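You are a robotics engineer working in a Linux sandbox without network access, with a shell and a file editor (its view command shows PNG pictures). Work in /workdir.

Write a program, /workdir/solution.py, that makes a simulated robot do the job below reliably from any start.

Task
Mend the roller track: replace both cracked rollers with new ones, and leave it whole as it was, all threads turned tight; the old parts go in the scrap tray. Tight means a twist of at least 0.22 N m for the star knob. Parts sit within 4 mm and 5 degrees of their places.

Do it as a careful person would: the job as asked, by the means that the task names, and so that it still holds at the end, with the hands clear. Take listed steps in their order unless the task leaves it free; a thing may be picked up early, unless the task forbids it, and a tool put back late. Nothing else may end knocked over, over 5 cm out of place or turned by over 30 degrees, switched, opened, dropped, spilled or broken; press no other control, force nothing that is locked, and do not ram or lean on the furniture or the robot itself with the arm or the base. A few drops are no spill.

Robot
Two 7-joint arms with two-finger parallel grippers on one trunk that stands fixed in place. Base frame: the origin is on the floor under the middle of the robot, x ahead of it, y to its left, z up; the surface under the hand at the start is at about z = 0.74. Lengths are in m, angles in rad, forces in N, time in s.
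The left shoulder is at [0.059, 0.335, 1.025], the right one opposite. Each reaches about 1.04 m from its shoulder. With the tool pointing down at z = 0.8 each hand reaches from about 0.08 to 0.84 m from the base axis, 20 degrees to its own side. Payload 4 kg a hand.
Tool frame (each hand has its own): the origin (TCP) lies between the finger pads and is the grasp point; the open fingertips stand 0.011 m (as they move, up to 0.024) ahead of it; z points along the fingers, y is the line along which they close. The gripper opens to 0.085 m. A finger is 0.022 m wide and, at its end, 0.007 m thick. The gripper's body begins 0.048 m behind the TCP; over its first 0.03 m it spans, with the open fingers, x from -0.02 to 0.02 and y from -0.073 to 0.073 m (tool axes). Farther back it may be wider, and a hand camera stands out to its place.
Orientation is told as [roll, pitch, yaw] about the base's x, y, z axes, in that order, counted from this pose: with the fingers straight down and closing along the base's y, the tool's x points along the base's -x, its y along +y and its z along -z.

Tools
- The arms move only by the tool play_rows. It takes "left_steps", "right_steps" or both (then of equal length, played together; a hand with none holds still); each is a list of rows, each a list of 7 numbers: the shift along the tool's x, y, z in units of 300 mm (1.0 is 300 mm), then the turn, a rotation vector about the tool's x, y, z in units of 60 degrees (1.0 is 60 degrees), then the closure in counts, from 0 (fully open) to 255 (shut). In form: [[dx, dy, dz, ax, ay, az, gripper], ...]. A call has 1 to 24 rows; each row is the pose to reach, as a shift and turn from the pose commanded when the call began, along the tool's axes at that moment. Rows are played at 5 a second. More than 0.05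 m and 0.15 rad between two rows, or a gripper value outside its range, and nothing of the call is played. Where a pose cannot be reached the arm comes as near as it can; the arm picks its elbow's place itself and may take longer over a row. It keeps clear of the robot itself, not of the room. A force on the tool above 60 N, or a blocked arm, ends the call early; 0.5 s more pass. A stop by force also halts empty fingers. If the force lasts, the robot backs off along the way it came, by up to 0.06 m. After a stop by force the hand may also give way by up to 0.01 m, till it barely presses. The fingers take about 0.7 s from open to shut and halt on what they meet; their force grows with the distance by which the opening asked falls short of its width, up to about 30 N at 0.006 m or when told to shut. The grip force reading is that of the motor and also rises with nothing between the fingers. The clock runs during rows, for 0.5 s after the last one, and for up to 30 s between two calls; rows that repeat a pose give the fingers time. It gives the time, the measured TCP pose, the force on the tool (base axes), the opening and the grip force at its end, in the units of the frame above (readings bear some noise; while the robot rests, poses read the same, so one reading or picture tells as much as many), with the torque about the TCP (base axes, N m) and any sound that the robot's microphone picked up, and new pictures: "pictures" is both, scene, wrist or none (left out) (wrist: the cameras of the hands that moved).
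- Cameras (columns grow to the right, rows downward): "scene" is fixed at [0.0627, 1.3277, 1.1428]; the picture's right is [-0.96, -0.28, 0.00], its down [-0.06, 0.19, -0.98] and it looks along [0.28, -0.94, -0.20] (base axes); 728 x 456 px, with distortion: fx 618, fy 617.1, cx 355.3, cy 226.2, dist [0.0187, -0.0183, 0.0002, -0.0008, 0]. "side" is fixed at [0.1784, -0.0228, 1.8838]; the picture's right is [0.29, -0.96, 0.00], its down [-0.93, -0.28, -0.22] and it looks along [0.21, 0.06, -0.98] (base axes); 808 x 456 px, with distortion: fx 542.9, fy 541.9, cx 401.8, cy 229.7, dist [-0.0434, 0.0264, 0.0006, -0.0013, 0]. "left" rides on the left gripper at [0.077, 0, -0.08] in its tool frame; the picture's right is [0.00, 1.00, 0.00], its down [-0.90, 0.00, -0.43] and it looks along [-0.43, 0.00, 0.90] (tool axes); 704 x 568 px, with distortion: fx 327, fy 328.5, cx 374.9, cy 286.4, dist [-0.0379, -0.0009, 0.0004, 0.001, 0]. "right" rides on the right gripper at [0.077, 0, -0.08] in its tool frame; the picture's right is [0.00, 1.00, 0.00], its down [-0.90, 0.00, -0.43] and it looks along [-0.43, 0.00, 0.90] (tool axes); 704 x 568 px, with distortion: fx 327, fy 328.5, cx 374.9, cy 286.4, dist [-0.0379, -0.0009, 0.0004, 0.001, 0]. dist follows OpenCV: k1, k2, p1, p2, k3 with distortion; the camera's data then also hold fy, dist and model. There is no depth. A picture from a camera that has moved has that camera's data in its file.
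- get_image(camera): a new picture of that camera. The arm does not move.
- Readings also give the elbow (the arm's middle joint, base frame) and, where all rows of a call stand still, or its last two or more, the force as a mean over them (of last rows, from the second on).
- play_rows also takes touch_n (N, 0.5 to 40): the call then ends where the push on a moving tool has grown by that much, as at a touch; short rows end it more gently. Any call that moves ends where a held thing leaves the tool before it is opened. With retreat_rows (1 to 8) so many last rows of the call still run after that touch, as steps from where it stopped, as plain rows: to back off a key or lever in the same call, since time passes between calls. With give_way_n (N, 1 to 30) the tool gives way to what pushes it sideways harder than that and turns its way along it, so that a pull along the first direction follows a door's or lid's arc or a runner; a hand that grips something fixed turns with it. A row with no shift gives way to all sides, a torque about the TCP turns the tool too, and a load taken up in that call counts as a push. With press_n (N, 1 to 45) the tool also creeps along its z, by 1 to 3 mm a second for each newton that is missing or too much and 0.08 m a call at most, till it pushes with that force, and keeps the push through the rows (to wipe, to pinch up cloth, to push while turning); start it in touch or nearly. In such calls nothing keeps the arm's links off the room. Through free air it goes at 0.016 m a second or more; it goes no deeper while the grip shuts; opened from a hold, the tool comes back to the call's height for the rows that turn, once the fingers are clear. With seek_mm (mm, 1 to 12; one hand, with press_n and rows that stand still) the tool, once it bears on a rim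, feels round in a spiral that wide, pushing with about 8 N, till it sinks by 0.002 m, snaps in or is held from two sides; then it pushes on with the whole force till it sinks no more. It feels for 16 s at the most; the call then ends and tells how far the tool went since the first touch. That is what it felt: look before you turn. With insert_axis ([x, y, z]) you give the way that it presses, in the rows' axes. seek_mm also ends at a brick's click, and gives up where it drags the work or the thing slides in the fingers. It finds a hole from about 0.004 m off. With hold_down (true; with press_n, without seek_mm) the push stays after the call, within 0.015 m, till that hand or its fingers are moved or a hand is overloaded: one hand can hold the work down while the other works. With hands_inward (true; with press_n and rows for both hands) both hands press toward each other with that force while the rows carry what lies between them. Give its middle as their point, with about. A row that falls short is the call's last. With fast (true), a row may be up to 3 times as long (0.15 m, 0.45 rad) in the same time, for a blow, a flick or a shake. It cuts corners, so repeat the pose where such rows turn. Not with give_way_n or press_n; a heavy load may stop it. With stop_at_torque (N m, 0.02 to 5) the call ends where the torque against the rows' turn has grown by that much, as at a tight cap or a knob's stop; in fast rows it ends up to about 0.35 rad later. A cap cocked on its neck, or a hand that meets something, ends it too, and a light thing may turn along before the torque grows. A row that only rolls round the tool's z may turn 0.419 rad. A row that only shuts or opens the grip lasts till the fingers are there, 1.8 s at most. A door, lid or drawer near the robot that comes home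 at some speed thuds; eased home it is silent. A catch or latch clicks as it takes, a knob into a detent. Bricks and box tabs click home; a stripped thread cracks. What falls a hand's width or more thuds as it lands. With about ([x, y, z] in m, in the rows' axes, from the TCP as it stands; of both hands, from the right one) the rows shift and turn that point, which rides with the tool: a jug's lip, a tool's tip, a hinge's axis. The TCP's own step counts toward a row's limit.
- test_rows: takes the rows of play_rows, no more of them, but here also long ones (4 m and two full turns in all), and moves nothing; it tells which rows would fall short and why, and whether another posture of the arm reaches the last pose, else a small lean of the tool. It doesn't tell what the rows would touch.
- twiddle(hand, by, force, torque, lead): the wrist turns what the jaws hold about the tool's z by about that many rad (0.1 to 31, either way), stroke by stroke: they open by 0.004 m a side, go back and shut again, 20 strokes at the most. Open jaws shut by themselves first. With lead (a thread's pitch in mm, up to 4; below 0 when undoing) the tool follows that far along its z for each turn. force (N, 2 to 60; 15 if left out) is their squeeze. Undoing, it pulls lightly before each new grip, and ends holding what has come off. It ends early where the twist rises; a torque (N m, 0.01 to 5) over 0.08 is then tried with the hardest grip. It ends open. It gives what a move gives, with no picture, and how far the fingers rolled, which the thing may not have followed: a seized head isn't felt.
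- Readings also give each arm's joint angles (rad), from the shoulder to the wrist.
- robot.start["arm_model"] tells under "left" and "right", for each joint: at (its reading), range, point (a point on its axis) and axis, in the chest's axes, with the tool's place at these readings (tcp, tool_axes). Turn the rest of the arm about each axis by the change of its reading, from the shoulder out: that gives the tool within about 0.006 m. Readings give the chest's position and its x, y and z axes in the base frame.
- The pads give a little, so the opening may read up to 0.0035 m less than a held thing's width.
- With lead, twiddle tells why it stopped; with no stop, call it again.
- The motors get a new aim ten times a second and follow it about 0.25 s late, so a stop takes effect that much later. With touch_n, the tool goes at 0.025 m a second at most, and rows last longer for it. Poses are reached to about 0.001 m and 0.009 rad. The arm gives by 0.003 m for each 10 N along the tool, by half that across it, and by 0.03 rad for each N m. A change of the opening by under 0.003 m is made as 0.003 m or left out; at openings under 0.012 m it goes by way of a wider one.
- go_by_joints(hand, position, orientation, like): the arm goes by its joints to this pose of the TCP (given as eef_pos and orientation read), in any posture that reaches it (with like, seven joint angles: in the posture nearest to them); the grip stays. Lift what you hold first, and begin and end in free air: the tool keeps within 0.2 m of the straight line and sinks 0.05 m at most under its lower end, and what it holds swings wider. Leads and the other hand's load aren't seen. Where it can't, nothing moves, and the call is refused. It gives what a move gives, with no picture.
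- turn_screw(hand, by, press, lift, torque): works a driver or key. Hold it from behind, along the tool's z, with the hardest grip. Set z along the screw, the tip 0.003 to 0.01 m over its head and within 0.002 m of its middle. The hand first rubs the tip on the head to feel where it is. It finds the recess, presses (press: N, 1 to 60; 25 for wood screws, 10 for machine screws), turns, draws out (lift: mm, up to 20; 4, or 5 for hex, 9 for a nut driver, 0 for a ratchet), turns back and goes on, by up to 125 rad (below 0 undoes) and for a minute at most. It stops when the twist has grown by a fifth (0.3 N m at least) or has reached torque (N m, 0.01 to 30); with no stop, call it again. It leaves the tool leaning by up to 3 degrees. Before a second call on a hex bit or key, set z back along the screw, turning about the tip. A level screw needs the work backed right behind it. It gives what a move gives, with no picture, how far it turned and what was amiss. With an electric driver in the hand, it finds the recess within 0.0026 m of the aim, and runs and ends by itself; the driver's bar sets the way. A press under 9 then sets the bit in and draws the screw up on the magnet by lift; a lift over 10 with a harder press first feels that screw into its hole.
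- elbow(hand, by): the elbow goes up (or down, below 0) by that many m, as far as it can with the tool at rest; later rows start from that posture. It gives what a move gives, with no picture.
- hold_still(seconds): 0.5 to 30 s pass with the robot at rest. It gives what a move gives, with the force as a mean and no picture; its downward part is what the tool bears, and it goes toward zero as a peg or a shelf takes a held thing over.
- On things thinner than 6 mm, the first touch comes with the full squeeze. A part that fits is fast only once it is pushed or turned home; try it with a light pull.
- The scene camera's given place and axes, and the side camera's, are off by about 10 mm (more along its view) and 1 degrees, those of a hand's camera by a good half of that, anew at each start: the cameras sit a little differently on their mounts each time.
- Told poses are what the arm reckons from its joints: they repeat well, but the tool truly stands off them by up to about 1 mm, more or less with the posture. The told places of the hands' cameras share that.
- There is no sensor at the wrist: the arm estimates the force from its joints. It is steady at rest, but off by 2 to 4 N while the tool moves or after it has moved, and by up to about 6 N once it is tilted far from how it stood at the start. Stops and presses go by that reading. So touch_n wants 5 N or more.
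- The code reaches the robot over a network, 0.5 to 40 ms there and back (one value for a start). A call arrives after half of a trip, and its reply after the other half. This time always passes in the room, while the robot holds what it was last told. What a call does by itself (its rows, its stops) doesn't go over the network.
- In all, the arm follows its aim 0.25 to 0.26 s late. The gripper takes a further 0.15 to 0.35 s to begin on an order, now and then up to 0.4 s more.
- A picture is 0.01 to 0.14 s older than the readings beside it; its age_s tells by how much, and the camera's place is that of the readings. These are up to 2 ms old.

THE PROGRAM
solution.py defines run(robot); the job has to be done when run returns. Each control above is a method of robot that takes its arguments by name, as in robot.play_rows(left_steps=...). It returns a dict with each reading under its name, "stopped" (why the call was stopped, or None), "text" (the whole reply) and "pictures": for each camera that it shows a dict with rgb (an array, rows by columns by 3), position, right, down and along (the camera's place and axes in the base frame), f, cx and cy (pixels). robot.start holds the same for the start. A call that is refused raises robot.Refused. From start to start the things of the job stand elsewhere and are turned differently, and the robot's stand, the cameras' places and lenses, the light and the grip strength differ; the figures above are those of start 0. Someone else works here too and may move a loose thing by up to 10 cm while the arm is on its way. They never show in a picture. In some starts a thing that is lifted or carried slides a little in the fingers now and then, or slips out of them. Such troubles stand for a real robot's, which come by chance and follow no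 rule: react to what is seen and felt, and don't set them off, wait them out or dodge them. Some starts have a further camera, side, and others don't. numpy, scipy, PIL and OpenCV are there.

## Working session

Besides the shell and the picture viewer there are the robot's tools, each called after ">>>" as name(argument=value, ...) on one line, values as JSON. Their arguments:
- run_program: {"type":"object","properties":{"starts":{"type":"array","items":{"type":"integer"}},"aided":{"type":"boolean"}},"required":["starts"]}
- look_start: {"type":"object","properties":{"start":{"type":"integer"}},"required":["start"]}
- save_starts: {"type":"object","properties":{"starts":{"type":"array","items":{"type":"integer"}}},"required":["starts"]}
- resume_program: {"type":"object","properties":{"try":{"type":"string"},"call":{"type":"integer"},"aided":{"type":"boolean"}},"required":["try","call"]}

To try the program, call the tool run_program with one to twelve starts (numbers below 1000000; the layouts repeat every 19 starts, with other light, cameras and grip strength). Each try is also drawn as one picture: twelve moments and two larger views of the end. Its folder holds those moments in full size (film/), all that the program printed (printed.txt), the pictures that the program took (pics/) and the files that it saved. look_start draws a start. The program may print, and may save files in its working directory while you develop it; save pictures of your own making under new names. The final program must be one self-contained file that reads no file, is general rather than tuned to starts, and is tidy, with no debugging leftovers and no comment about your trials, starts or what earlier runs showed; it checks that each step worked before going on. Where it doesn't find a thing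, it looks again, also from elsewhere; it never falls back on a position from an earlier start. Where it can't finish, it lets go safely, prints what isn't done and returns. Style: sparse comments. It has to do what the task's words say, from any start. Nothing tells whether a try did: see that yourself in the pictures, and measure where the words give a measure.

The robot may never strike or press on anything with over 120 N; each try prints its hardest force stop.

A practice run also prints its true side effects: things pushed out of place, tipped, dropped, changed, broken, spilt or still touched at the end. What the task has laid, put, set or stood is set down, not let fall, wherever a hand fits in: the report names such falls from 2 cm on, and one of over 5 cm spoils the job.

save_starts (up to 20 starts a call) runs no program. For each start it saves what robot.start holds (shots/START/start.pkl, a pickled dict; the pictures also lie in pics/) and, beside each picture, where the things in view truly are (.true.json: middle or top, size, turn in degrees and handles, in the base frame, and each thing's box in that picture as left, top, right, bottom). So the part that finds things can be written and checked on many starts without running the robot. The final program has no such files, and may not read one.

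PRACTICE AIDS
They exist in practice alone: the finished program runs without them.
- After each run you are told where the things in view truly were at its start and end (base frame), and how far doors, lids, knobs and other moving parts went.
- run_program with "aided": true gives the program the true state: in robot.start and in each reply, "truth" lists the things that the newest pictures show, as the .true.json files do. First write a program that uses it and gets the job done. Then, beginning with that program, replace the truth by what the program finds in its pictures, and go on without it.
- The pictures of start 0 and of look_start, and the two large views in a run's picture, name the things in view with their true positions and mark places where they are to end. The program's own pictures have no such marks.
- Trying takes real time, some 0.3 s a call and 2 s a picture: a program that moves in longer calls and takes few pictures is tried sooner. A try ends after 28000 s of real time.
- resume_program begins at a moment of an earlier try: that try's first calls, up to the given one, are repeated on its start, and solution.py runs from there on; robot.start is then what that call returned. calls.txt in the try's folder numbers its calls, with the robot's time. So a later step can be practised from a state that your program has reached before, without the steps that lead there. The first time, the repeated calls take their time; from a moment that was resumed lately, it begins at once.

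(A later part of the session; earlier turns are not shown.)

```bash
cd /workdir && cat build.sh && wc -l src/*.py && cat src/60_job.py
```

```text
#!/bin/sh
cd /workdir; cat src/[0-9]*.py "$@" > solution.py; python3 -m py_compile solution.py && wc -l solution.py
   77 src/10_base.py
  323 src/20_vision.py
  173 src/30_arm.py
  165 src/40_things.py
  190 src/50_scene.py
  456 src/60_job.py
 1384 total


# ---------------------------------------------------------------- handling

PITCH, THREAD, FLAT = 0.00125, 0.0075, 60 * DEG
Way = collections.namedtuple('Way', 'arm grasp start goal final')
Stroke = collections.namedtuple('Stroke', 'cost grasp low high')


class Job(Scene):
    def __init__(self, robot):
        super().__init__(robot)
        self.tray, self.booked = Tray(level(-0.33 * Y)), {}
        self.rails = [Rail(seat, 'rail') for seat in RAIL_SEATS]
        self.knobs = [Knob(seat, 'star knob') for seat in KNOB_SEATS]
        self.cracked, self.sound, self.spares = [], [], []

    def strains(self, part, poses, usable=True, least=-0.001):
        """The cost of each grasp with the part at each pose, by arm, grasp and pose; infinite where it can't be had."""
        turn = np.array([pose.R for pose in poses])
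        R = turn @ np.array([g.pose.R for g in part.grasps])[:, None]
        p = np.einsum('kij,gj->gki', turn, [g.pose.p for g in part.grasps]) + [pose.p for pose in poses]
        lean = np.arccos(np.clip(-R[..., 2, 2], -1, 1))
        cost = np.array([np.where(arm.sign * p[..., 1] > -0.2, arm.strain(p, R), np.inf) for arm in self.arms])
        cost += np.where((lean < 67 * DEG) & np.reshape(usable, (-1, 1)), 2 * lean, np.inf)
        solids = self.obstacles(part)
        for g, hold in enumerate(part.grasps):
            ks = np.flatnonzero(np.isfinite(cost[:, g]).any(0))
            swept = np.vstack([hand_points(hold.width + FINGER_ROOM), finger_points(hold.width + 0.003)])
            points = swept @ R[g, ks].transpose(0, 2, 1) + p[g, ks, None]
            free = (points[..., 2].min(1) > 0.0025) & (points[..., 1].min(1) > WALL_Y)
            room = np.full(len(ks), -1.0)
            room[free] = gap(points[free], solids, 0.01).min(1)
            cost[:, g, ks] += np.where(room > least, 3 * ramp(room, 0.006, -0.001) ** 2, np.inf)
        return cost + np.array([g.cost / 2 for g in part.grasps])[:, None]

    def spots(self, part):
        """Places on the table to lay the part, and how cramped each is."""
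        solids = self.obstacles(part) + [s for other, pose in self.booked.items() if other is not part for s in other.obstacles(pose)]
        xs, ys = (np.arange(low, high, 0.02) for low, high in TABLE_TOP.T)
        places = np.array(list(itertools.product(xs, ys, [0.012], np.arange(0, 180, 15 if part.length else 180) * DEG)))
        along = np.c_[np.cos(places[:, 3]), np.sin(places[:, 3]), 0 * places[:, 3]]
        points = places[:, None, :3] + part.axis(Pose())[:, :1] * along[:, None]
        edge = np.minimum(points[..., :2] - TABLE_TOP[0], TABLE_TOP[1] - points[..., :2]).min(-1)
        room = np.minimum(gap(points, solids, 0.15), edge - 0.05)
        cramp = 6 * np.exp(-room.min(1) / 0.04) + 6 * np.exp(-room / 0.04).mean(1) + 1.5 * norm(places[:, :3] - part.pose.p)
        tilts = [t for t in (0, 62, 75, 88, 180) if t * DEG < (0 if part.length else tilt(part.pose)) + 0.2]
        variants = turns([a * Z for a in range(0, 360, 180 if part.length else 30)], [t * Y for t in tilts], [0 * Z, -30 * Z][:len(tilts)])
        poses, costs = [], []
        for arm in self.arms:
            reach = norm(places[:, :3] + HAND * Z - arm.shoulder)
            fit = (room.min(1) > 0.022) & (arm.sign * places[:, 1] > -0.2) & (abs(reach - 0.51) < 0.18)
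            cost = np.where(fit, cramp + 1.5 * ramp(reach, 0.58, 0.69), np.inf)
            for _ in range(8):
                k = cost.argmin()
                if np.isfinite(cost[k]):
                    poses += [level(places[k, :3] * (1, 1, 0), places[k, 3]) @ variant for variant in variants]
                    costs += [cost[k]] * len(variants)
                    cost[norm(places[:, :2] - places[k, :2]) < 0.05] = np.inf
        return [pose + -part.lowest(pose) * Z for pose in poses], np.array(costs)

    def via_table(self, part, onward, usable):
        """Spots and their costs, counting what it then takes to get the part on from there."""
        poses, cramp = self.spots(part)
        if not poses:
            raise Failed(f'there is no room to lay the {part.name} down')
        cost = self.strains(part, poses, usable | np.isfinite(onward).any(0))
        tilts = np.array([tilt(pose) for pose in poses])
        righting = 6 * tilts + 25 * (tilts > tilt(part.pose) - 0.3)
        return poses, cost + cramp + np.where(tilts > 0.1, righting, np.minimum((cost + onward[..., None]).min((0, 1)), 20))

    def plan_strokes(self, knob):
        """For each arm the grasp that gives the longest stroke on the knob's stud, and the angles that bound it."""
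        angles, counts = np.arange(-180, 180, 5) * DEG, (50, 38, 26, 14)
        costs = self.strains(knob, [level(knob.seat.p + THREAD * Z, a) for a in angles], [g.firm for g in knob.grasps])
        for arm, cost in zip(self.arms, costs):
            total = np.array([np.mean([np.roll(cost, -k, 1) for k in range(n + 1)], 0) + 120 / n for n in counts])
            n, g, k = np.unravel_index(total.argmin(), total.shape)
            knob.strokes[arm] = Stroke(total.min() + 0.2 * arm.sign, g, angles[k], angles[k] + counts[n] * 5 * DEG)
        if not any(np.isfinite(stroke.cost) for stroke in knob.strokes.values()):
            raise Failed(f'the {knob.name} is out of reach')

    def at_stud(self, knob, pose_for):
        strokes, cost = list(knob.strokes.values()), np.full((2, len(knob.grasps), 2), np.inf)
        for a, stroke in enumerate(strokes):
            cost[a, stroke.grasp, a] = stroke.cost + 10 * (stroke > min(strokes)) - min(strokes).cost
        return [pose_for(stroke) for stroke in strokes], cost

    def at_seat(self, part):
        if isinstance(part, Knob):
            return self.at_stud(part, lambda stroke: level(part.seat.p + THREAD * Z, stroke.high))
        poses = part.alike(part.seat)
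        return poses, self.strains(part, poses, [g.firm for g in part.grasps])

    def in_tray(self, part):
        solids = self.obstacles(part)
        places = [self.tray.pose @ level((x, y, 0.0187)) for x in (0, -0.012, 0.012) for y in both_ways(0, 0.008, 0.016, 0.024, 0.032, 0.04)]
        places = [place for place in places if gap(part.axis(place), solids).min() > 0.0146] or places
        poses = [pose for place in places for pose in part.alike(place)]
        offsets = self.tray.pose.inv(np.array([pose.p for pose in poses]))
        return poses, self.strains(part, poses) + 40 * abs(abs(offsets[:, 1]) - 0.024) + 10 * abs(offsets[:, 0])

    def at_start(self, part):
        if isinstance(part, Knob) and part.on_stud():
            centre = np.r_[part.seat.p[:2], np.clip(part.pose.p[2], part.seat.p[2], part.seat.p[2] + THREAD)]
            return self.at_stud(part, lambda stroke: level(centre, stroke.low + (heading(part.pose.R[:, 0]) - stroke.low) % FLAT))
        return part.alike(), self.strains(part, part.alike(), least=min(0.003 * part.misses - 0.001, 0.008))

    def way(self, part, destination, park):
        """The easiest arm, grasp and poses for taking the part to its destination, or else to a spot on the way."""
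        (starts, start), (goals, goal) = self.at_start(part), destination(part)
        grip = start.min(2) + [[0 if part.views and part.views[0].eye is arm.eye else 0.5] for arm in self.arms]
        final = not park and np.isfinite(grip + goal.min(2)).any() and (part.length or part.pose.R[2, 2] > 0.9)
        if not final:
            goals, goal = self.via_table(part, goal.min(2), np.isfinite(grip).any(0))
        total = grip[..., None] + goal
        a, g, k = np.unravel_index(total.argmin(), total.shape)
        if np.isfinite(total[a, g, k]):
            return Way(self.arms[a], part.grasps[g], starts[start[a, g].argmin()], goals[k], final)
        return None

    def take(self, part, way):
        arm, grasp, part.pose = way.arm, way.grasp, way.start
        tcp, solids = part.pose @ grasp.pose, self.obstacles(part)
        roomy = [extra for extra in (0.024, 0.017) if gap(tcp(hand_points(grasp.width + extra)), solids).min() > 0.004]
        opening = grasp.width + max(roomy + [FINGER_ROOM])
        self.travel(arm, backed(tcp, 0.05), opening)
        arm.play([arm.aim])
        view = arm.look()
        seen = part.refit(part.views + [view], part.pose)
        if part.shape.match(view, seen) < 0.45 or norm(seen.p - part.pose.p) > 0.007:
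            raise Retry('it is not where it was seen')
        if not (isinstance(part, Knob) and part.on_stud()):
            part.pose = part.grounded(seen)
        tcp, part.laid = part.pose @ grasp.pose, False
        arm.settle(backed(tcp, 0.035))
        if not arm.move(tcp, step=0.005, touch_n=8):
            arm.settle(tcp)
        if norm(arm.tcp.p - tcp.p) > 0.004 or not -0.0065 < arm.grip(SHUT) - grasp.width < 0.004:
            part.misses += 1
            arm.grip(opening)
            arm.move(backed(tcp, 0.05))
            raise Retry('the grasp missed')
        arm.load, arm.hold, part.misses = part, grasp.pose.inv, 0

    def lift(self, arm):
        up = self.rise(arm, [arm.aim], 0.008, 0.015)[0]
        self.check_grip(arm, arm.follow([arm.aim + up * Z], step=0.012))

    def lower(self, arm, goal):
        """Brings the load down on the goal till it touches; returns how far above the goal it stopped."""
        part, tcp = arm.load, goal @ arm.hold.inv
        up = self.rise(arm, [tcp], 0.005, 0.012)[0] * Z
        self.travel(arm, tcp + up)
        arm.settle(tcp + up)
        self.check_grip(arm)
        view = arm.look()
        seen = part.shape.fit([view], arm.tcp @ arm.hold, np.array([0.002, 0.0003, 0.003, 0, 0.05, 0.002]), arm.tcp.R)
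        if part.shape.match(view, seen) > 0.6:
            arm.hold = arm.tcp.inv @ seen
            tcp = goal @ arm.hold.inv
            arm.settle(tcp + up)
        self.check_grip(arm, arm.move(tcp + -0.006 * Z, step=0.004, touch_n=6))
        return arm.tcp.p[2] - tcp.p[2]

    def feel_in(self, arm):
        """Feels round for the seat under a light push; returns how far the load sank."""
        height = arm.tcp.p[2]
        self.check_grip(arm, arm.play([arm.aim] * 2, press_n=9, seek_mm=4, insert_axis=(-Z @ arm.aim.R).tolist()))
        return height - arm.tcp.p[2]

    def seat(self, arm, goal):
        for _ in range(2):
            high = self.lower(arm, goal)
            for _ in range(3):
                if high > 0.004:
                    high -= self.feel_in(arm)
            if high <= 0.004:
                return
            self.lift(arm)
        raise Retry('it did not go into its seat')

    def release(self, arm):
        part, arm.load = arm.load, None
        part.pose, part.laid = arm.tcp @ arm.hold, True
        arm.grip(arm.width + FINGER_ROOM)
        arm.move(backed(arm.tcp, 0.05))

    def stroke(self, arm, centre, hold, start, end, opening, pace=0.38, **options):
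        """Shuts or opens the fingers at the start angle and swings the hand about the stud."""
        count = int(abs(end - start) / (pace if hold.R[2, 2] < -0.9999 else 0.13)) + 2
        return arm.play([level(centre, a) @ hold for a in np.linspace(start, end, count)], opening, **options)

    def on_thread(self, arm):
        """Whether the held knob stays put under a light pull."""
        aim, height = arm.aim, arm.tcp.p[2]
        self.check_grip(arm, arm.play([aim + 0.003 * Z] * 2))
        fast = arm.tcp.p[2] - height < 0.001
        if fast:
            arm.play([aim])
        return fast

    def unscrew(self, arm, knob):
        _, g, low, high = knob.strokes[arm]
        hold, centre, angle = knob.grasps[g].pose, knob.pose.p, low + (heading(knob.pose.R[:, 0]) - low) % FLAT
        knob.tight = False
        while centre[2] < knob.seat.p[2] + 2 * THREAD:
            self.stroke(arm, centre, hold, angle, high, SHUT)
            if not self.on_thread(arm):
                return
            step, angle = PITCH * (high - angle) / (2 * np.pi) * Z, low + (high - low) % FLAT
            self.stroke(arm, centre, hold, high, angle, 0.049)
            centre = centre + step
            arm.play([level(centre, angle) @ hold])
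        raise Failed(f'the {knob.name} does not come off')

    def start_thread(self, arm, high):
        for _ in range(3):
            centre = (arm.tcp @ arm.hold).p - 0.001 * Z
            self.stroke(arm, centre, arm.hold.inv, high, high - FLAT, SHUT)
            if self.on_thread(arm):
                return
            self.stroke(arm, centre + 0.002 * Z, arm.hold.inv, high - FLAT, high, SHUT)
            self.feel_in(arm)
        raise Retry('the thread did not take')

    def turn_tight(self, arm, centre, hold, angle):
        """Turns on in small steps with a fresh grip; whether the twist then rose well above what is asked."""
        idle, twists = [], []
        for a in (angle + 0.03, angle):
            arm.play([level(centre, a) @ hold] * 3)
            idle.append(arm.twist)
        width = arm.grip(SHUT)
        for step in range(1, 13):
            arm.play([level(centre, angle - 3 * DEG * step) @ hold] * 3)
            twists.append(arm.twist - np.mean(idle))
            if sum(twists[-3:]) > 3 * 0.55 or arm.width > width + 0.0008:
                return True
        return False

    def screw(self, arm, knob):
        _, g, low, high = knob.strokes[arm]
        self.start_thread(arm, high)
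        arm.load, hold, angle, turned, stopped = None, knob.grasps[g].pose, high - FLAT, FLAT, None
        while not knob.tight and turned * PITCH / (2 * np.pi) < 2 * THREAD:
            centre = knob.seat.p + max(THREAD - turned * PITCH / (2 * np.pi), 0) * Z
            start = high - (high - angle + 1e-6) % FLAT
            arm.grip(0.049)
            self.stroke(arm, centre, hold, angle, start, 0.049)
            if stopped:
                knob.tight, stopped = self.turn_tight(arm, centre, hold, start), None
            else:
                stopped = self.stroke(arm, centre, hold, start, low, SHUT, 0.19, stop_at_torque=0.35)
            middle = (low + high) / 2
            angle = middle + wrap(heading((arm.aim @ hold.inv).R[:, 0]) - middle)
            turned += max(start - angle, 0.1)
        arm.grip(0.052)
        arm.move(backed(arm.tcp, 0.05))
        knob.pose, knob.laid = level(knob.seat.p, angle), True
        if not knob.tight:
            raise Retry('the knob did not come tight')

    def carry(self, part, way):
        screwed = isinstance(part, Knob) and part.on_stud()
        self.take(part, way)
        if screwed:
            self.unscrew(way.arm, part)
        self.lift(way.arm)
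        if way.final:
            self.seat(way.arm, way.goal)
        else:
            self.lower(way.arm, way.goal)
        if way.final and isinstance(part, Knob):
            self.screw(way.arm, part)
        else:
            self.release(way.arm)

    def lay_aside(self, arm):
        """Lays whatever the hand holds on a free spot, or else on what is beneath it."""
        part = arm.load
        g = np.argmin([norm((arm.hold @ each.pose).p) + norm(rotvec(arm.hold.R @ each.pose.R)) for each in part.grasps])
        usable = np.arange(len(part.grasps)) == g
        poses, cost = self.via_table(part, np.full((2, len(usable)), np.inf), usable)
        cost, here = cost[self.arms.index(arm), g], arm.tcp @ arm.hold
        self.lift(arm)
        self.lower(arm, poses[cost.argmin()] if np.isfinite(cost).any() else here + -min(part.lowest(here), 0.2) * Z)
        self.release(arm)

    def hand_over(self, rail):
        """Rights a rail that lies on its side by passing it from hand to hand; whether there was a way to."""
        starts, start = self.at_start(rail)
        poses = [level((x, y, 0.15), yaw * DEG) @ Pose(R=rot(roll * DEG * X)) for x in (-0.1, 0, 0.07) for y in (-0.06, 0, 0.06)
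                 for yaw in (-25, 0, 25, 155, 180, 205) for roll in (-45, 45)]
        pointing = np.array([[pose.R[1] @ g.pose.R[:, 2] for pose in poses] for g in rail.grasps])
        cost = self.strains(rail, poses) + [np.where(arm.sign * pointing < -0.5, 0, np.inf) for arm in self.arms]
        along = np.array([g.pose(fingertip(g.width) * Z)[0] for g in rail.grasps])
        apart = np.where(abs(along - along[:, None]) > 0.09, 0, np.inf)
        laying = self.strains(rail, self.spots(rail)[0] or [rail.seat]).min(2, keepdims=True)
        total = (start + cost)[:, :, None] + apart[..., None] + (cost + laying)[::-1, None]
        a, g, h, k = np.unravel_index(total.argmin(), total.shape)
        if not np.isfinite(total[a, g, h, k]):
            return False
        giver, taker = self.arms[a], self.arms[1 - a]
        self.take(rail, Way(giver, rail.grasps[g], starts[0], poses[k], False))
        self.lift(giver)
        self.travel(giver, poses[k] @ giver.hold.inv)
        rail.views = []
        self.take(rail, Way(taker, rail.grasps[h], giver.tcp @ giver.hold, None, False))
        self.release(giver)
        self.rest(giver)
        self.lay_aside(taker)
        return True

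    def drag(self, part):
        """Draws a part that no grasp fits toward free room, with the fingertips pressed on its top."""
        solids, points, body, best = self.obstacles(part), hand_points(SHUT), part.pose(part.body), (np.inf,)
        top = np.r_[part.pose.p[:2], body[norm(body - part.pose.p) < 0.026, 2].max()]
        pinch = min(gap(body, solids).min(), 0)
        for arm, turn, lean, way in itertools.product(self.arms, both_ways(0, 30, 60, 90), both_ways(0, 0.25), np.arange(0, 360, 22.5)):
            shift, yaw = 0.028 * rot(way * DEG * Z) @ X, arm.easy_yaw(top)
            tcp = backed(downward(top - shift / 4, yaw + turn * DEG, lean * rot(yaw * Z) @ Y), fingertip(SHUT)) + 0.011 * abs(lean) * Z
            if gap(np.vstack([tcp(points), tcp(points) + shift]), solids).min() > 0.002 and arm.sign * top[1] > -0.2:
                stuck = max(pinch - min(gap(body + t * shift, solids).min() for t in (0.3, 0.6, 1)), 0)
                end = part.axis(part.pose) + shift
                edge = np.minimum(end[:, :2] - TABLE_TOP[0], TABLE_TOP[1] - end[:, :2]).min(1)
                room = np.minimum(gap(end, solids, 0.1), edge - 0.02)
                cost = 2000 * stuck + 10 * np.exp(-room / 0.04).mean() + arm.strain(tcp.p, tcp.R) + 8 * abs(lean)
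                best = min(best, (cost, arm, tcp, shift), key=first)
        if not np.isfinite(best[0]):
            raise Failed(f'the {part.name} lies where no hand can take it')
        _, arm, tcp, shift = best
        self.travel(arm, tcp + 0.04 * Z, SHUT)
        arm.move(tcp + -0.01 * Z, step=0.005, touch_n=6)
        arm.follow([arm.aim + shift], step=0.002, press_n=7)
        arm.move(arm.tcp + 0.04 * Z, step=0.005)
        part.misses = 0

    def recover(self, part):
        """Finds a part that fell, and the loose things that it may have pushed."""
        self.locate(part)
        for thing, apart in self.neighbours(part, part.pose):
            if apart < 0.025 and thing.loose():
                self.measure(thing, thing.pose)

    def bring(self, part, destination, arrived, park=False):
        """Gets the part to its destination, looking for it again and going on if it slips or is moved."""
        part.views = []
        for _ in range(40):
            try:
                for arm in self.arms:
                    if arm.load:
                        self.lay_aside(arm)
                if part.views and arrived(part):
                    return
                way = None if part.lost else self.way(part, destination, park)
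                if part.lost:
                    self.recover(part)
                elif not part.views or way and way.arm.eye is not part.views[0].eye:
                    self.locate(part, way and way.arm)
                elif way:
                    self.carry(part, way)
                    self.locate(part, way.arm)
                else:
                    if not (isinstance(part, Rail) and part.pose.R[2, 2] < 0.7 and self.hand_over(part)):
                        self.drag(part)
                    part.views = []
            except Retry:
                part.views = []
        raise Failed(f'the {part.name} could not be placed')

    def park(self, part):
        def aside(part):
            busy = [solid((0, 0, 0), (0.11, 0.16, 0.1)), (self.tray.pose, np.array([0.135, 0.07, 0.1]), 0)]
            return part.lowest(part.pose) < 0.008 and gap(part.pose(part.body), busy).min() > 0.008

        self.bring(part, self.at_seat, aside, park=True)
        self.booked.pop(part, None)

    def scrap(self, part):
        def inside(part):
            if part.laid and part.pose.p[2] < 0.035 and not self.locate_fixture(self.tray):
                raise Failed('the scrap tray was not found')
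            return part.laid and (abs(self.tray.pose.inv(part.axis(part.pose))) < (0.13, 0.06, 0.035)).all()

        self.bring(part, self.in_tray, inside)

    def fit(self, part):
        self.bring(part, self.at_seat, lambda part: part.laid and part.on_seat() and getattr(part, 'tight', True))

    def survey(self):
        self.find_track()
        rollers = [Roller(seat, 'roller') for seat in ROLLER_SEATS]
        cradle = Cradle(level(0.33 * Y))
        cradle.lost = self.tray.lost = True
        self.things += rollers + self.rails + self.knobs + [self.tray, cradle]
        cracks = self.calibrate(self.arms[0])
        self.locate_fixture(cradle)
        for _ in range(2):
            self.spares.append(Roller(cradle.pose, 'new roller'))
            self.spares[-1].lost = True
            self.locate(self.spares[-1])
            self.things.append(self.spares[-1])
        cracks += self.calibrate(self.arms[1])
        if not self.locate_fixture(self.tray):
            raise Failed('the scrap tray was not found')
        order = np.argsort(-cracks)
        if cracks[order[1]] < 1.5 * cracks[order[2]]:
            raise Failed('the cracked rollers could not be told from the sound ones')
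        self.cracked += [rollers[k] for k in sorted(order[:2])]
        self.sound += [rollers[k] for k in sorted(order[2:])]
        for roller in self.cracked:
            roller.name = 'cracked roller'
        for spare, old in zip(self.spares, self.cracked):
            spare.seat = old.seat
        for knob in self.knobs:
            self.plan_strokes(knob)
        for rail in self.rails[::-1]:
            way = self.way(rail, self.at_seat, True)
            if way:
                self.booked[rail] = way.goal

    def steps(self):
        def each(action, parts):
            return lambda: [action(part) for part in parts]

        return [('find the parts', self.survey),
                ('take the knobs off', each(self.park, self.knobs[::-1])),
                ('take the rails off', each(self.park, self.rails[::-1])),
                ('put the cracked rollers in the scrap tray', each(self.scrap, self.cracked)),
                ('fit the new rollers', each(self.fit, self.spares)),
                ('check the other rollers', each(self.fit, self.sound)),
                ('put the rails back', each(self.fit, self.rails)),
                ('turn the knobs tight', each(self.fit, self.knobs))]

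    def stand_clear(self):
        for arm in sorted(self.arms, key=lambda arm: not arm.load):
            with contextlib.suppress(Failed, Retry, self.robot.Refused):
                if arm.load:
                    self.lay_aside(arm)
            with contextlib.suppress(Retry, self.robot.Refused):
                if arm.opening == SHUT:
                    arm.load = None
                    arm.grip(arm.width + FINGER_ROOM)
                self.rest(arm)


def run(robot):
    job = Job(robot)
    steps = job.steps()
    try:
        while steps:
            steps[0][1]()
            steps.pop(0)
    except (Failed, Retry, robot.Refused) as trouble:
        print(f"Stopped: {trouble}. Not done: {'; '.join(name for name, _ in steps)}.")
    job.stand_clear()
```

```bash
cd /workdir && cat src/50_scene.py
```

```text
# ---------------------------------------------------------------- getting about and finding things

LOOKOUTS = [np.array([x, y, 0.02]) for x in (-0.05, 0.2) for y in (-0.45, -0.25, 0, 0.25, 0.45) if x < 0.1 or y]
HEIGHTS = (0.016, 0.038, 0.06, 0.088)


class Retry(Exception):
    """A step went wrong in a way that another look may mend."""


class Failed(Exception):
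    pass


class Scene:
    def __init__(self, robot):
        self.robot, self.things = robot, [Bench(Pose())]
        self.arms = Arm(robot, 'left'), Arm(robot, 'right')

    def obstacles(self, without=None):
        return [piece for thing in self.things if thing is not without and not thing.lost for piece in thing.obstacles()]

    def neighbours(self, part, pose):
        """The other things, each with its distance from the part."""
        return [(thing, gap(pose(part.body), thing.obstacles()).min()) for thing in self.things if thing is not part and not thing.lost]

    def rise(self, arm, poses, margin, floor, opening=0.0):
        """How far each tool pose must be raised for the hand and its load to clear everything."""
        points = hand_points(max(opening, arm.width))
        if arm.load:
            points = np.vstack([points, arm.hold(arm.load.body)])
        cloud, solids = np.array([pose(points) for pose in poses]), self.obstacles(arm.load)
        rise, tight = np.maximum(floor - cloud[..., 2].min(1), 0), np.ones(len(poses), bool)
        while tight.any():
            tight[tight] = gap(cloud[tight] + rise[tight, None, None] * Z, solids, 2 * margin).min(1) < margin
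            rise += 0.004 * tight
        return rise

    def check_grip(self, arm, stopped=None):
        if arm.load and (arm.grip(SHUT) if stopped else arm.width) < 0.012:
            arm.load.pose, arm.load.lost, arm.load = arm.tcp @ arm.hold, True, None
            arm.move(arm.tcp + 0.04 * Z)
            self.robot.hold_still(seconds=2)
            raise Retry('it slipped out')

    def route(self, arm, target, opening=None):
        """Takes the hand to the target, no higher over things than is safe."""
        for attempt, margin in enumerate((0.015, 0.03, 0.05) if arm.load else (0.028, 0.045, 0.06)):
            if arm.wound or attempt == 2:
                arm.unwind()
            path = [arm.within_reach(pose) for pose in arm.path(target)]
            rise = maximum_filter1d(self.rise(arm, path, margin, 0.03 + margin, opening or 0), 3)
            turn = sum(norm(rotvec(a.R.T @ b.R)) for a, b in zip(path, path[1:]))
            arm.aim = arm.tcp
            for leg in np.array_split([pose + up * Z for pose, up in zip(path, rise)] + [target], int(turn / 1.3) + 1):
                stopped = arm.follow(list(leg), opening)
                self.check_grip(arm, stopped)
                arm.raise_elbow()
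                if stopped:
                    break
            if norm(arm.tcp.p - target.p) < 0.01 and norm(rotvec(arm.tcp.R.T @ target.R)) < 0.05:
                return
        raise Retry('the hand did not get there')

    def rest(self, arm):
        if not arm.resting:
            self.route(arm, arm.home)
            arm.resting = True

    def travel(self, arm, target, opening=None):
        other = self.arms[arm is self.arms[0]]
        if not other.load:
            self.rest(other)
        self.route(arm, target, opening)

    def arm_near(self, point, arm=None):
        return arm if arm and arm.sign * point[1] > -0.2 else self.arms[int(point[1] < 0.05)]

    def view(self, arm, point, offset, yaw, lean=0 * Z):
        """A picture with the point at the offset in the tool frame; the hand leans further where reach demands it."""
        inward = unit(np.cross(Z, arm.shoulder - point))
        for extra in sorted(np.arange(-14, 15) * 0.05, key=abs):
            pose = downward(point, yaw, lean + extra * inward) @ Pose(-np.array(offset))
            pose += max(WALL_Y + 0.02 - pose(hand_points(OPEN))[:, 1].min(), 0) * Y
            pose += self.rise(arm, [pose], 0.028, 0.06, OPEN)[0] * Z
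            reach, _, _, curl = arm.posture(pose.p, pose.R)
            if NEAREST + 0.02 < reach < FARTHEST - 0.01 and curl > 0.15:
                break
        self.travel(arm, arm.within_reach(pose), OPEN)
        arm.play([arm.aim])
        return arm.look()

    def two_views(self, arm, point, distance, yaw=None, pitch=0.0):
        yaw = arm.easy_yaw(point) + (0 if yaw is None else wrap(yaw - arm.easy_yaw(point), np.pi))
        across = rot(yaw * Z) @ Y
        sides = sorted((-1, 1), key=lambda side: side * across @ (arm.tcp.p - point))
        return [self.view(arm, point, (0.01, side * (0.06 + 0.15 * distance), distance), yaw, -pitch * across) for side in sides]

    def belief(self, part, views, pose):
        """The rating of a pose, less where the part would float or stick in something that can't have given way."""
        above = min(part.lowest(pose), *(max(apart, 0) if thing.loose() else apart for thing, apart in self.neighbours(part, pose)))
        return part.shape.rating(views, pose) - 0.2 * ramp(abs(above), 0.005, 0.011)

    def candidates(self, part, views, centre, radius):
        """Poses near the centre at which the views show such a part that isn't one of the others, best first."""
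        others = [thing for thing in self.things if thing is not part and thing.shape is part.shape and not thing.lost]
        known, taken = [(thing.shape, thing.pose) for thing in others], [s for thing in others for s in thing.obstacles()]
        poses = []
        for guess in [guess for z in HEIGHTS for guess in part.shape.search(views, np.r_[centre[:2], z], radius, known)]:
            fits = sorted((part.refit(views, guess @ posture) for posture in part.postures), key=lambda fit: -part.shape.rating(views, fit))
            poses += [part.best_fit(views, fit) for fit in fits[:4]]
        found = []
        for mark, pose in sorted(((self.belief(part, views, pose), pose) for pose in poses), key=first, reverse=True):
            if over_table(pose.p) and -0.01 < part.lowest(pose) < 0.1 and mark > 0.3 and np.mean(gap(part.axis(pose), taken) < 0) < 0.3:
                found.append((mark, pose))
                taken += part.obstacles(pose)
        return found

    def sightings(self, part):
        """Places where the part may be, from ever wider looks."""
        near = part.pose.p
        if not part.lost:
            yield part.pose
        for centre in [np.r_[near[:2], 0.02]] + sorted(LOOKOUTS, key=lambda lookout: norm(lookout - near)):
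            views = self.two_views(self.arm_near(centre), centre, 0.24)
            yield from (pose for _, pose in self.candidates(part, views, centre, 0.27)[:3])

    def measure(self, part, guess, arm=None):
        """Takes the part's pose from two close views, in doubt also from other sides; whether it was there."""
        best = part.fair, None, None
        for turn in (0, 0.9, -0.9):
            arm = self.arm_near(guess.p, arm)
            yaw, pitch = (heading(guess.R[:, 0]) + turn / 2, 0) if part.length else (arm.easy_yaw(guess.p) + turn, 0.3)
            views = self.two_views(arm, guess.p, 0.1, yaw, pitch)
            pose = part.best_fit(views, guess)
            mark = self.belief(part, views, pose)
            if mark < part.sure or part.lost:
                mark, pose = max([(mark, pose)] + self.candidates(part, views, guess.p, 0.12), key=first)
            if norm(pose.p - guess.p) < 0.04:
                best = max(best, (mark, pose, views), key=first)
            if best[0] > part.sure or turn and max(mark, best[0] - 0.2) <= 0.35:
                break
            guess = best[1] or (pose if mark > 0.45 else guess)
        if best[1]:
            part.pose, part.views, part.lost = part.oriented(part.grounded(best[1])), best[2], False
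        return bool(best[1])

    def locate(self, part, arm=None):
        if not any(self.measure(part, guess, arm) for guess in self.sightings(part)):
            raise Failed(f'the {part.name} was not found')

    def locate_fixture(self, thing):
        """Finds the tray or the cradle."""
        for centre in [thing.pose.p] + sorted(LOOKOUTS, key=lambda lookout: norm(lookout - thing.pose.p)):
            views = self.two_views(self.arm_near(centre), centre, 0.24)
            for guess in thing.shape.search(views, centre * (1, 1, 0), 0.27):
                pose = thing.shape.fit(views, guess, np.array([0.01, 0.01, 0, 0, 0, 0.08]))
                if thing.shape.rating(views, pose) > thing.fair:
                    thing.pose, thing.lost = pose, False
                    return True
        return False

    def find_track(self):
        views = [View(self.robot.start['pictures'][arm.side], arm.tcp, arm.width, arm.eye) for arm in self.arms]
        self.things[0].lost = True
        for y in (0, -0.2, 0.2, None):
            for guess in BOTH_RAILS.search(views, 0.5 * X, 0.4, count=1):
                fits = [BOTH_RAILS.fit([view], guess, np.array([0.01, 0.01, 0.005, 0.01, 0.01, 0.03])) for view in views]
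                if max(BOTH_RAILS.rating([view], fit) for view, fit in zip(views, fits)) > 0.5:
                    for arm in self.arms:
                        arm.set_frame(arm.frame @ guess)
                    self.things[0].lost = False
                    return
            if y is not None:
                views = self.two_views(self.arm_near(y * Y), np.array([0.5, y, 0.06]), 0.28)
        raise Failed('the track was not found')

    def calibrate(self, arm):
        """Looks at the track from all sides to tie the arm and its camera to it; returns each roller's crack score."""
        inward, quarter = unit(np.cross(Z, arm.shoulder)), arm.sign * np.pi / 2
        views = [self.view(arm, np.array([x, y, 0.065]), (0.02, 0, distance), yaw, lean * inward) for x, y, distance, yaw, lean in (
            (0, 0, 0.19, 0, 0), (-0.1, 0.05, 0.11, quarter, 0), (0, -0.05, 0.14, quarter, 0.3),
            (0, 0, 0.19, np.pi, 0), (0.1, 0, 0.11, -quarter, 0), (-0.05, 0, 0.12, -quarter, 0.3))]
        track = calibrate(views, Pose())
        if np.median([BOTH_RAILS.match(view, track) for view in views]) < 0.6:
            raise Failed('the track could not be measured')
        arm.set_frame(arm.frame @ track)
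        return np.array([crack_score(views, track @ seat) for seat in ROLLER_SEATS])
```

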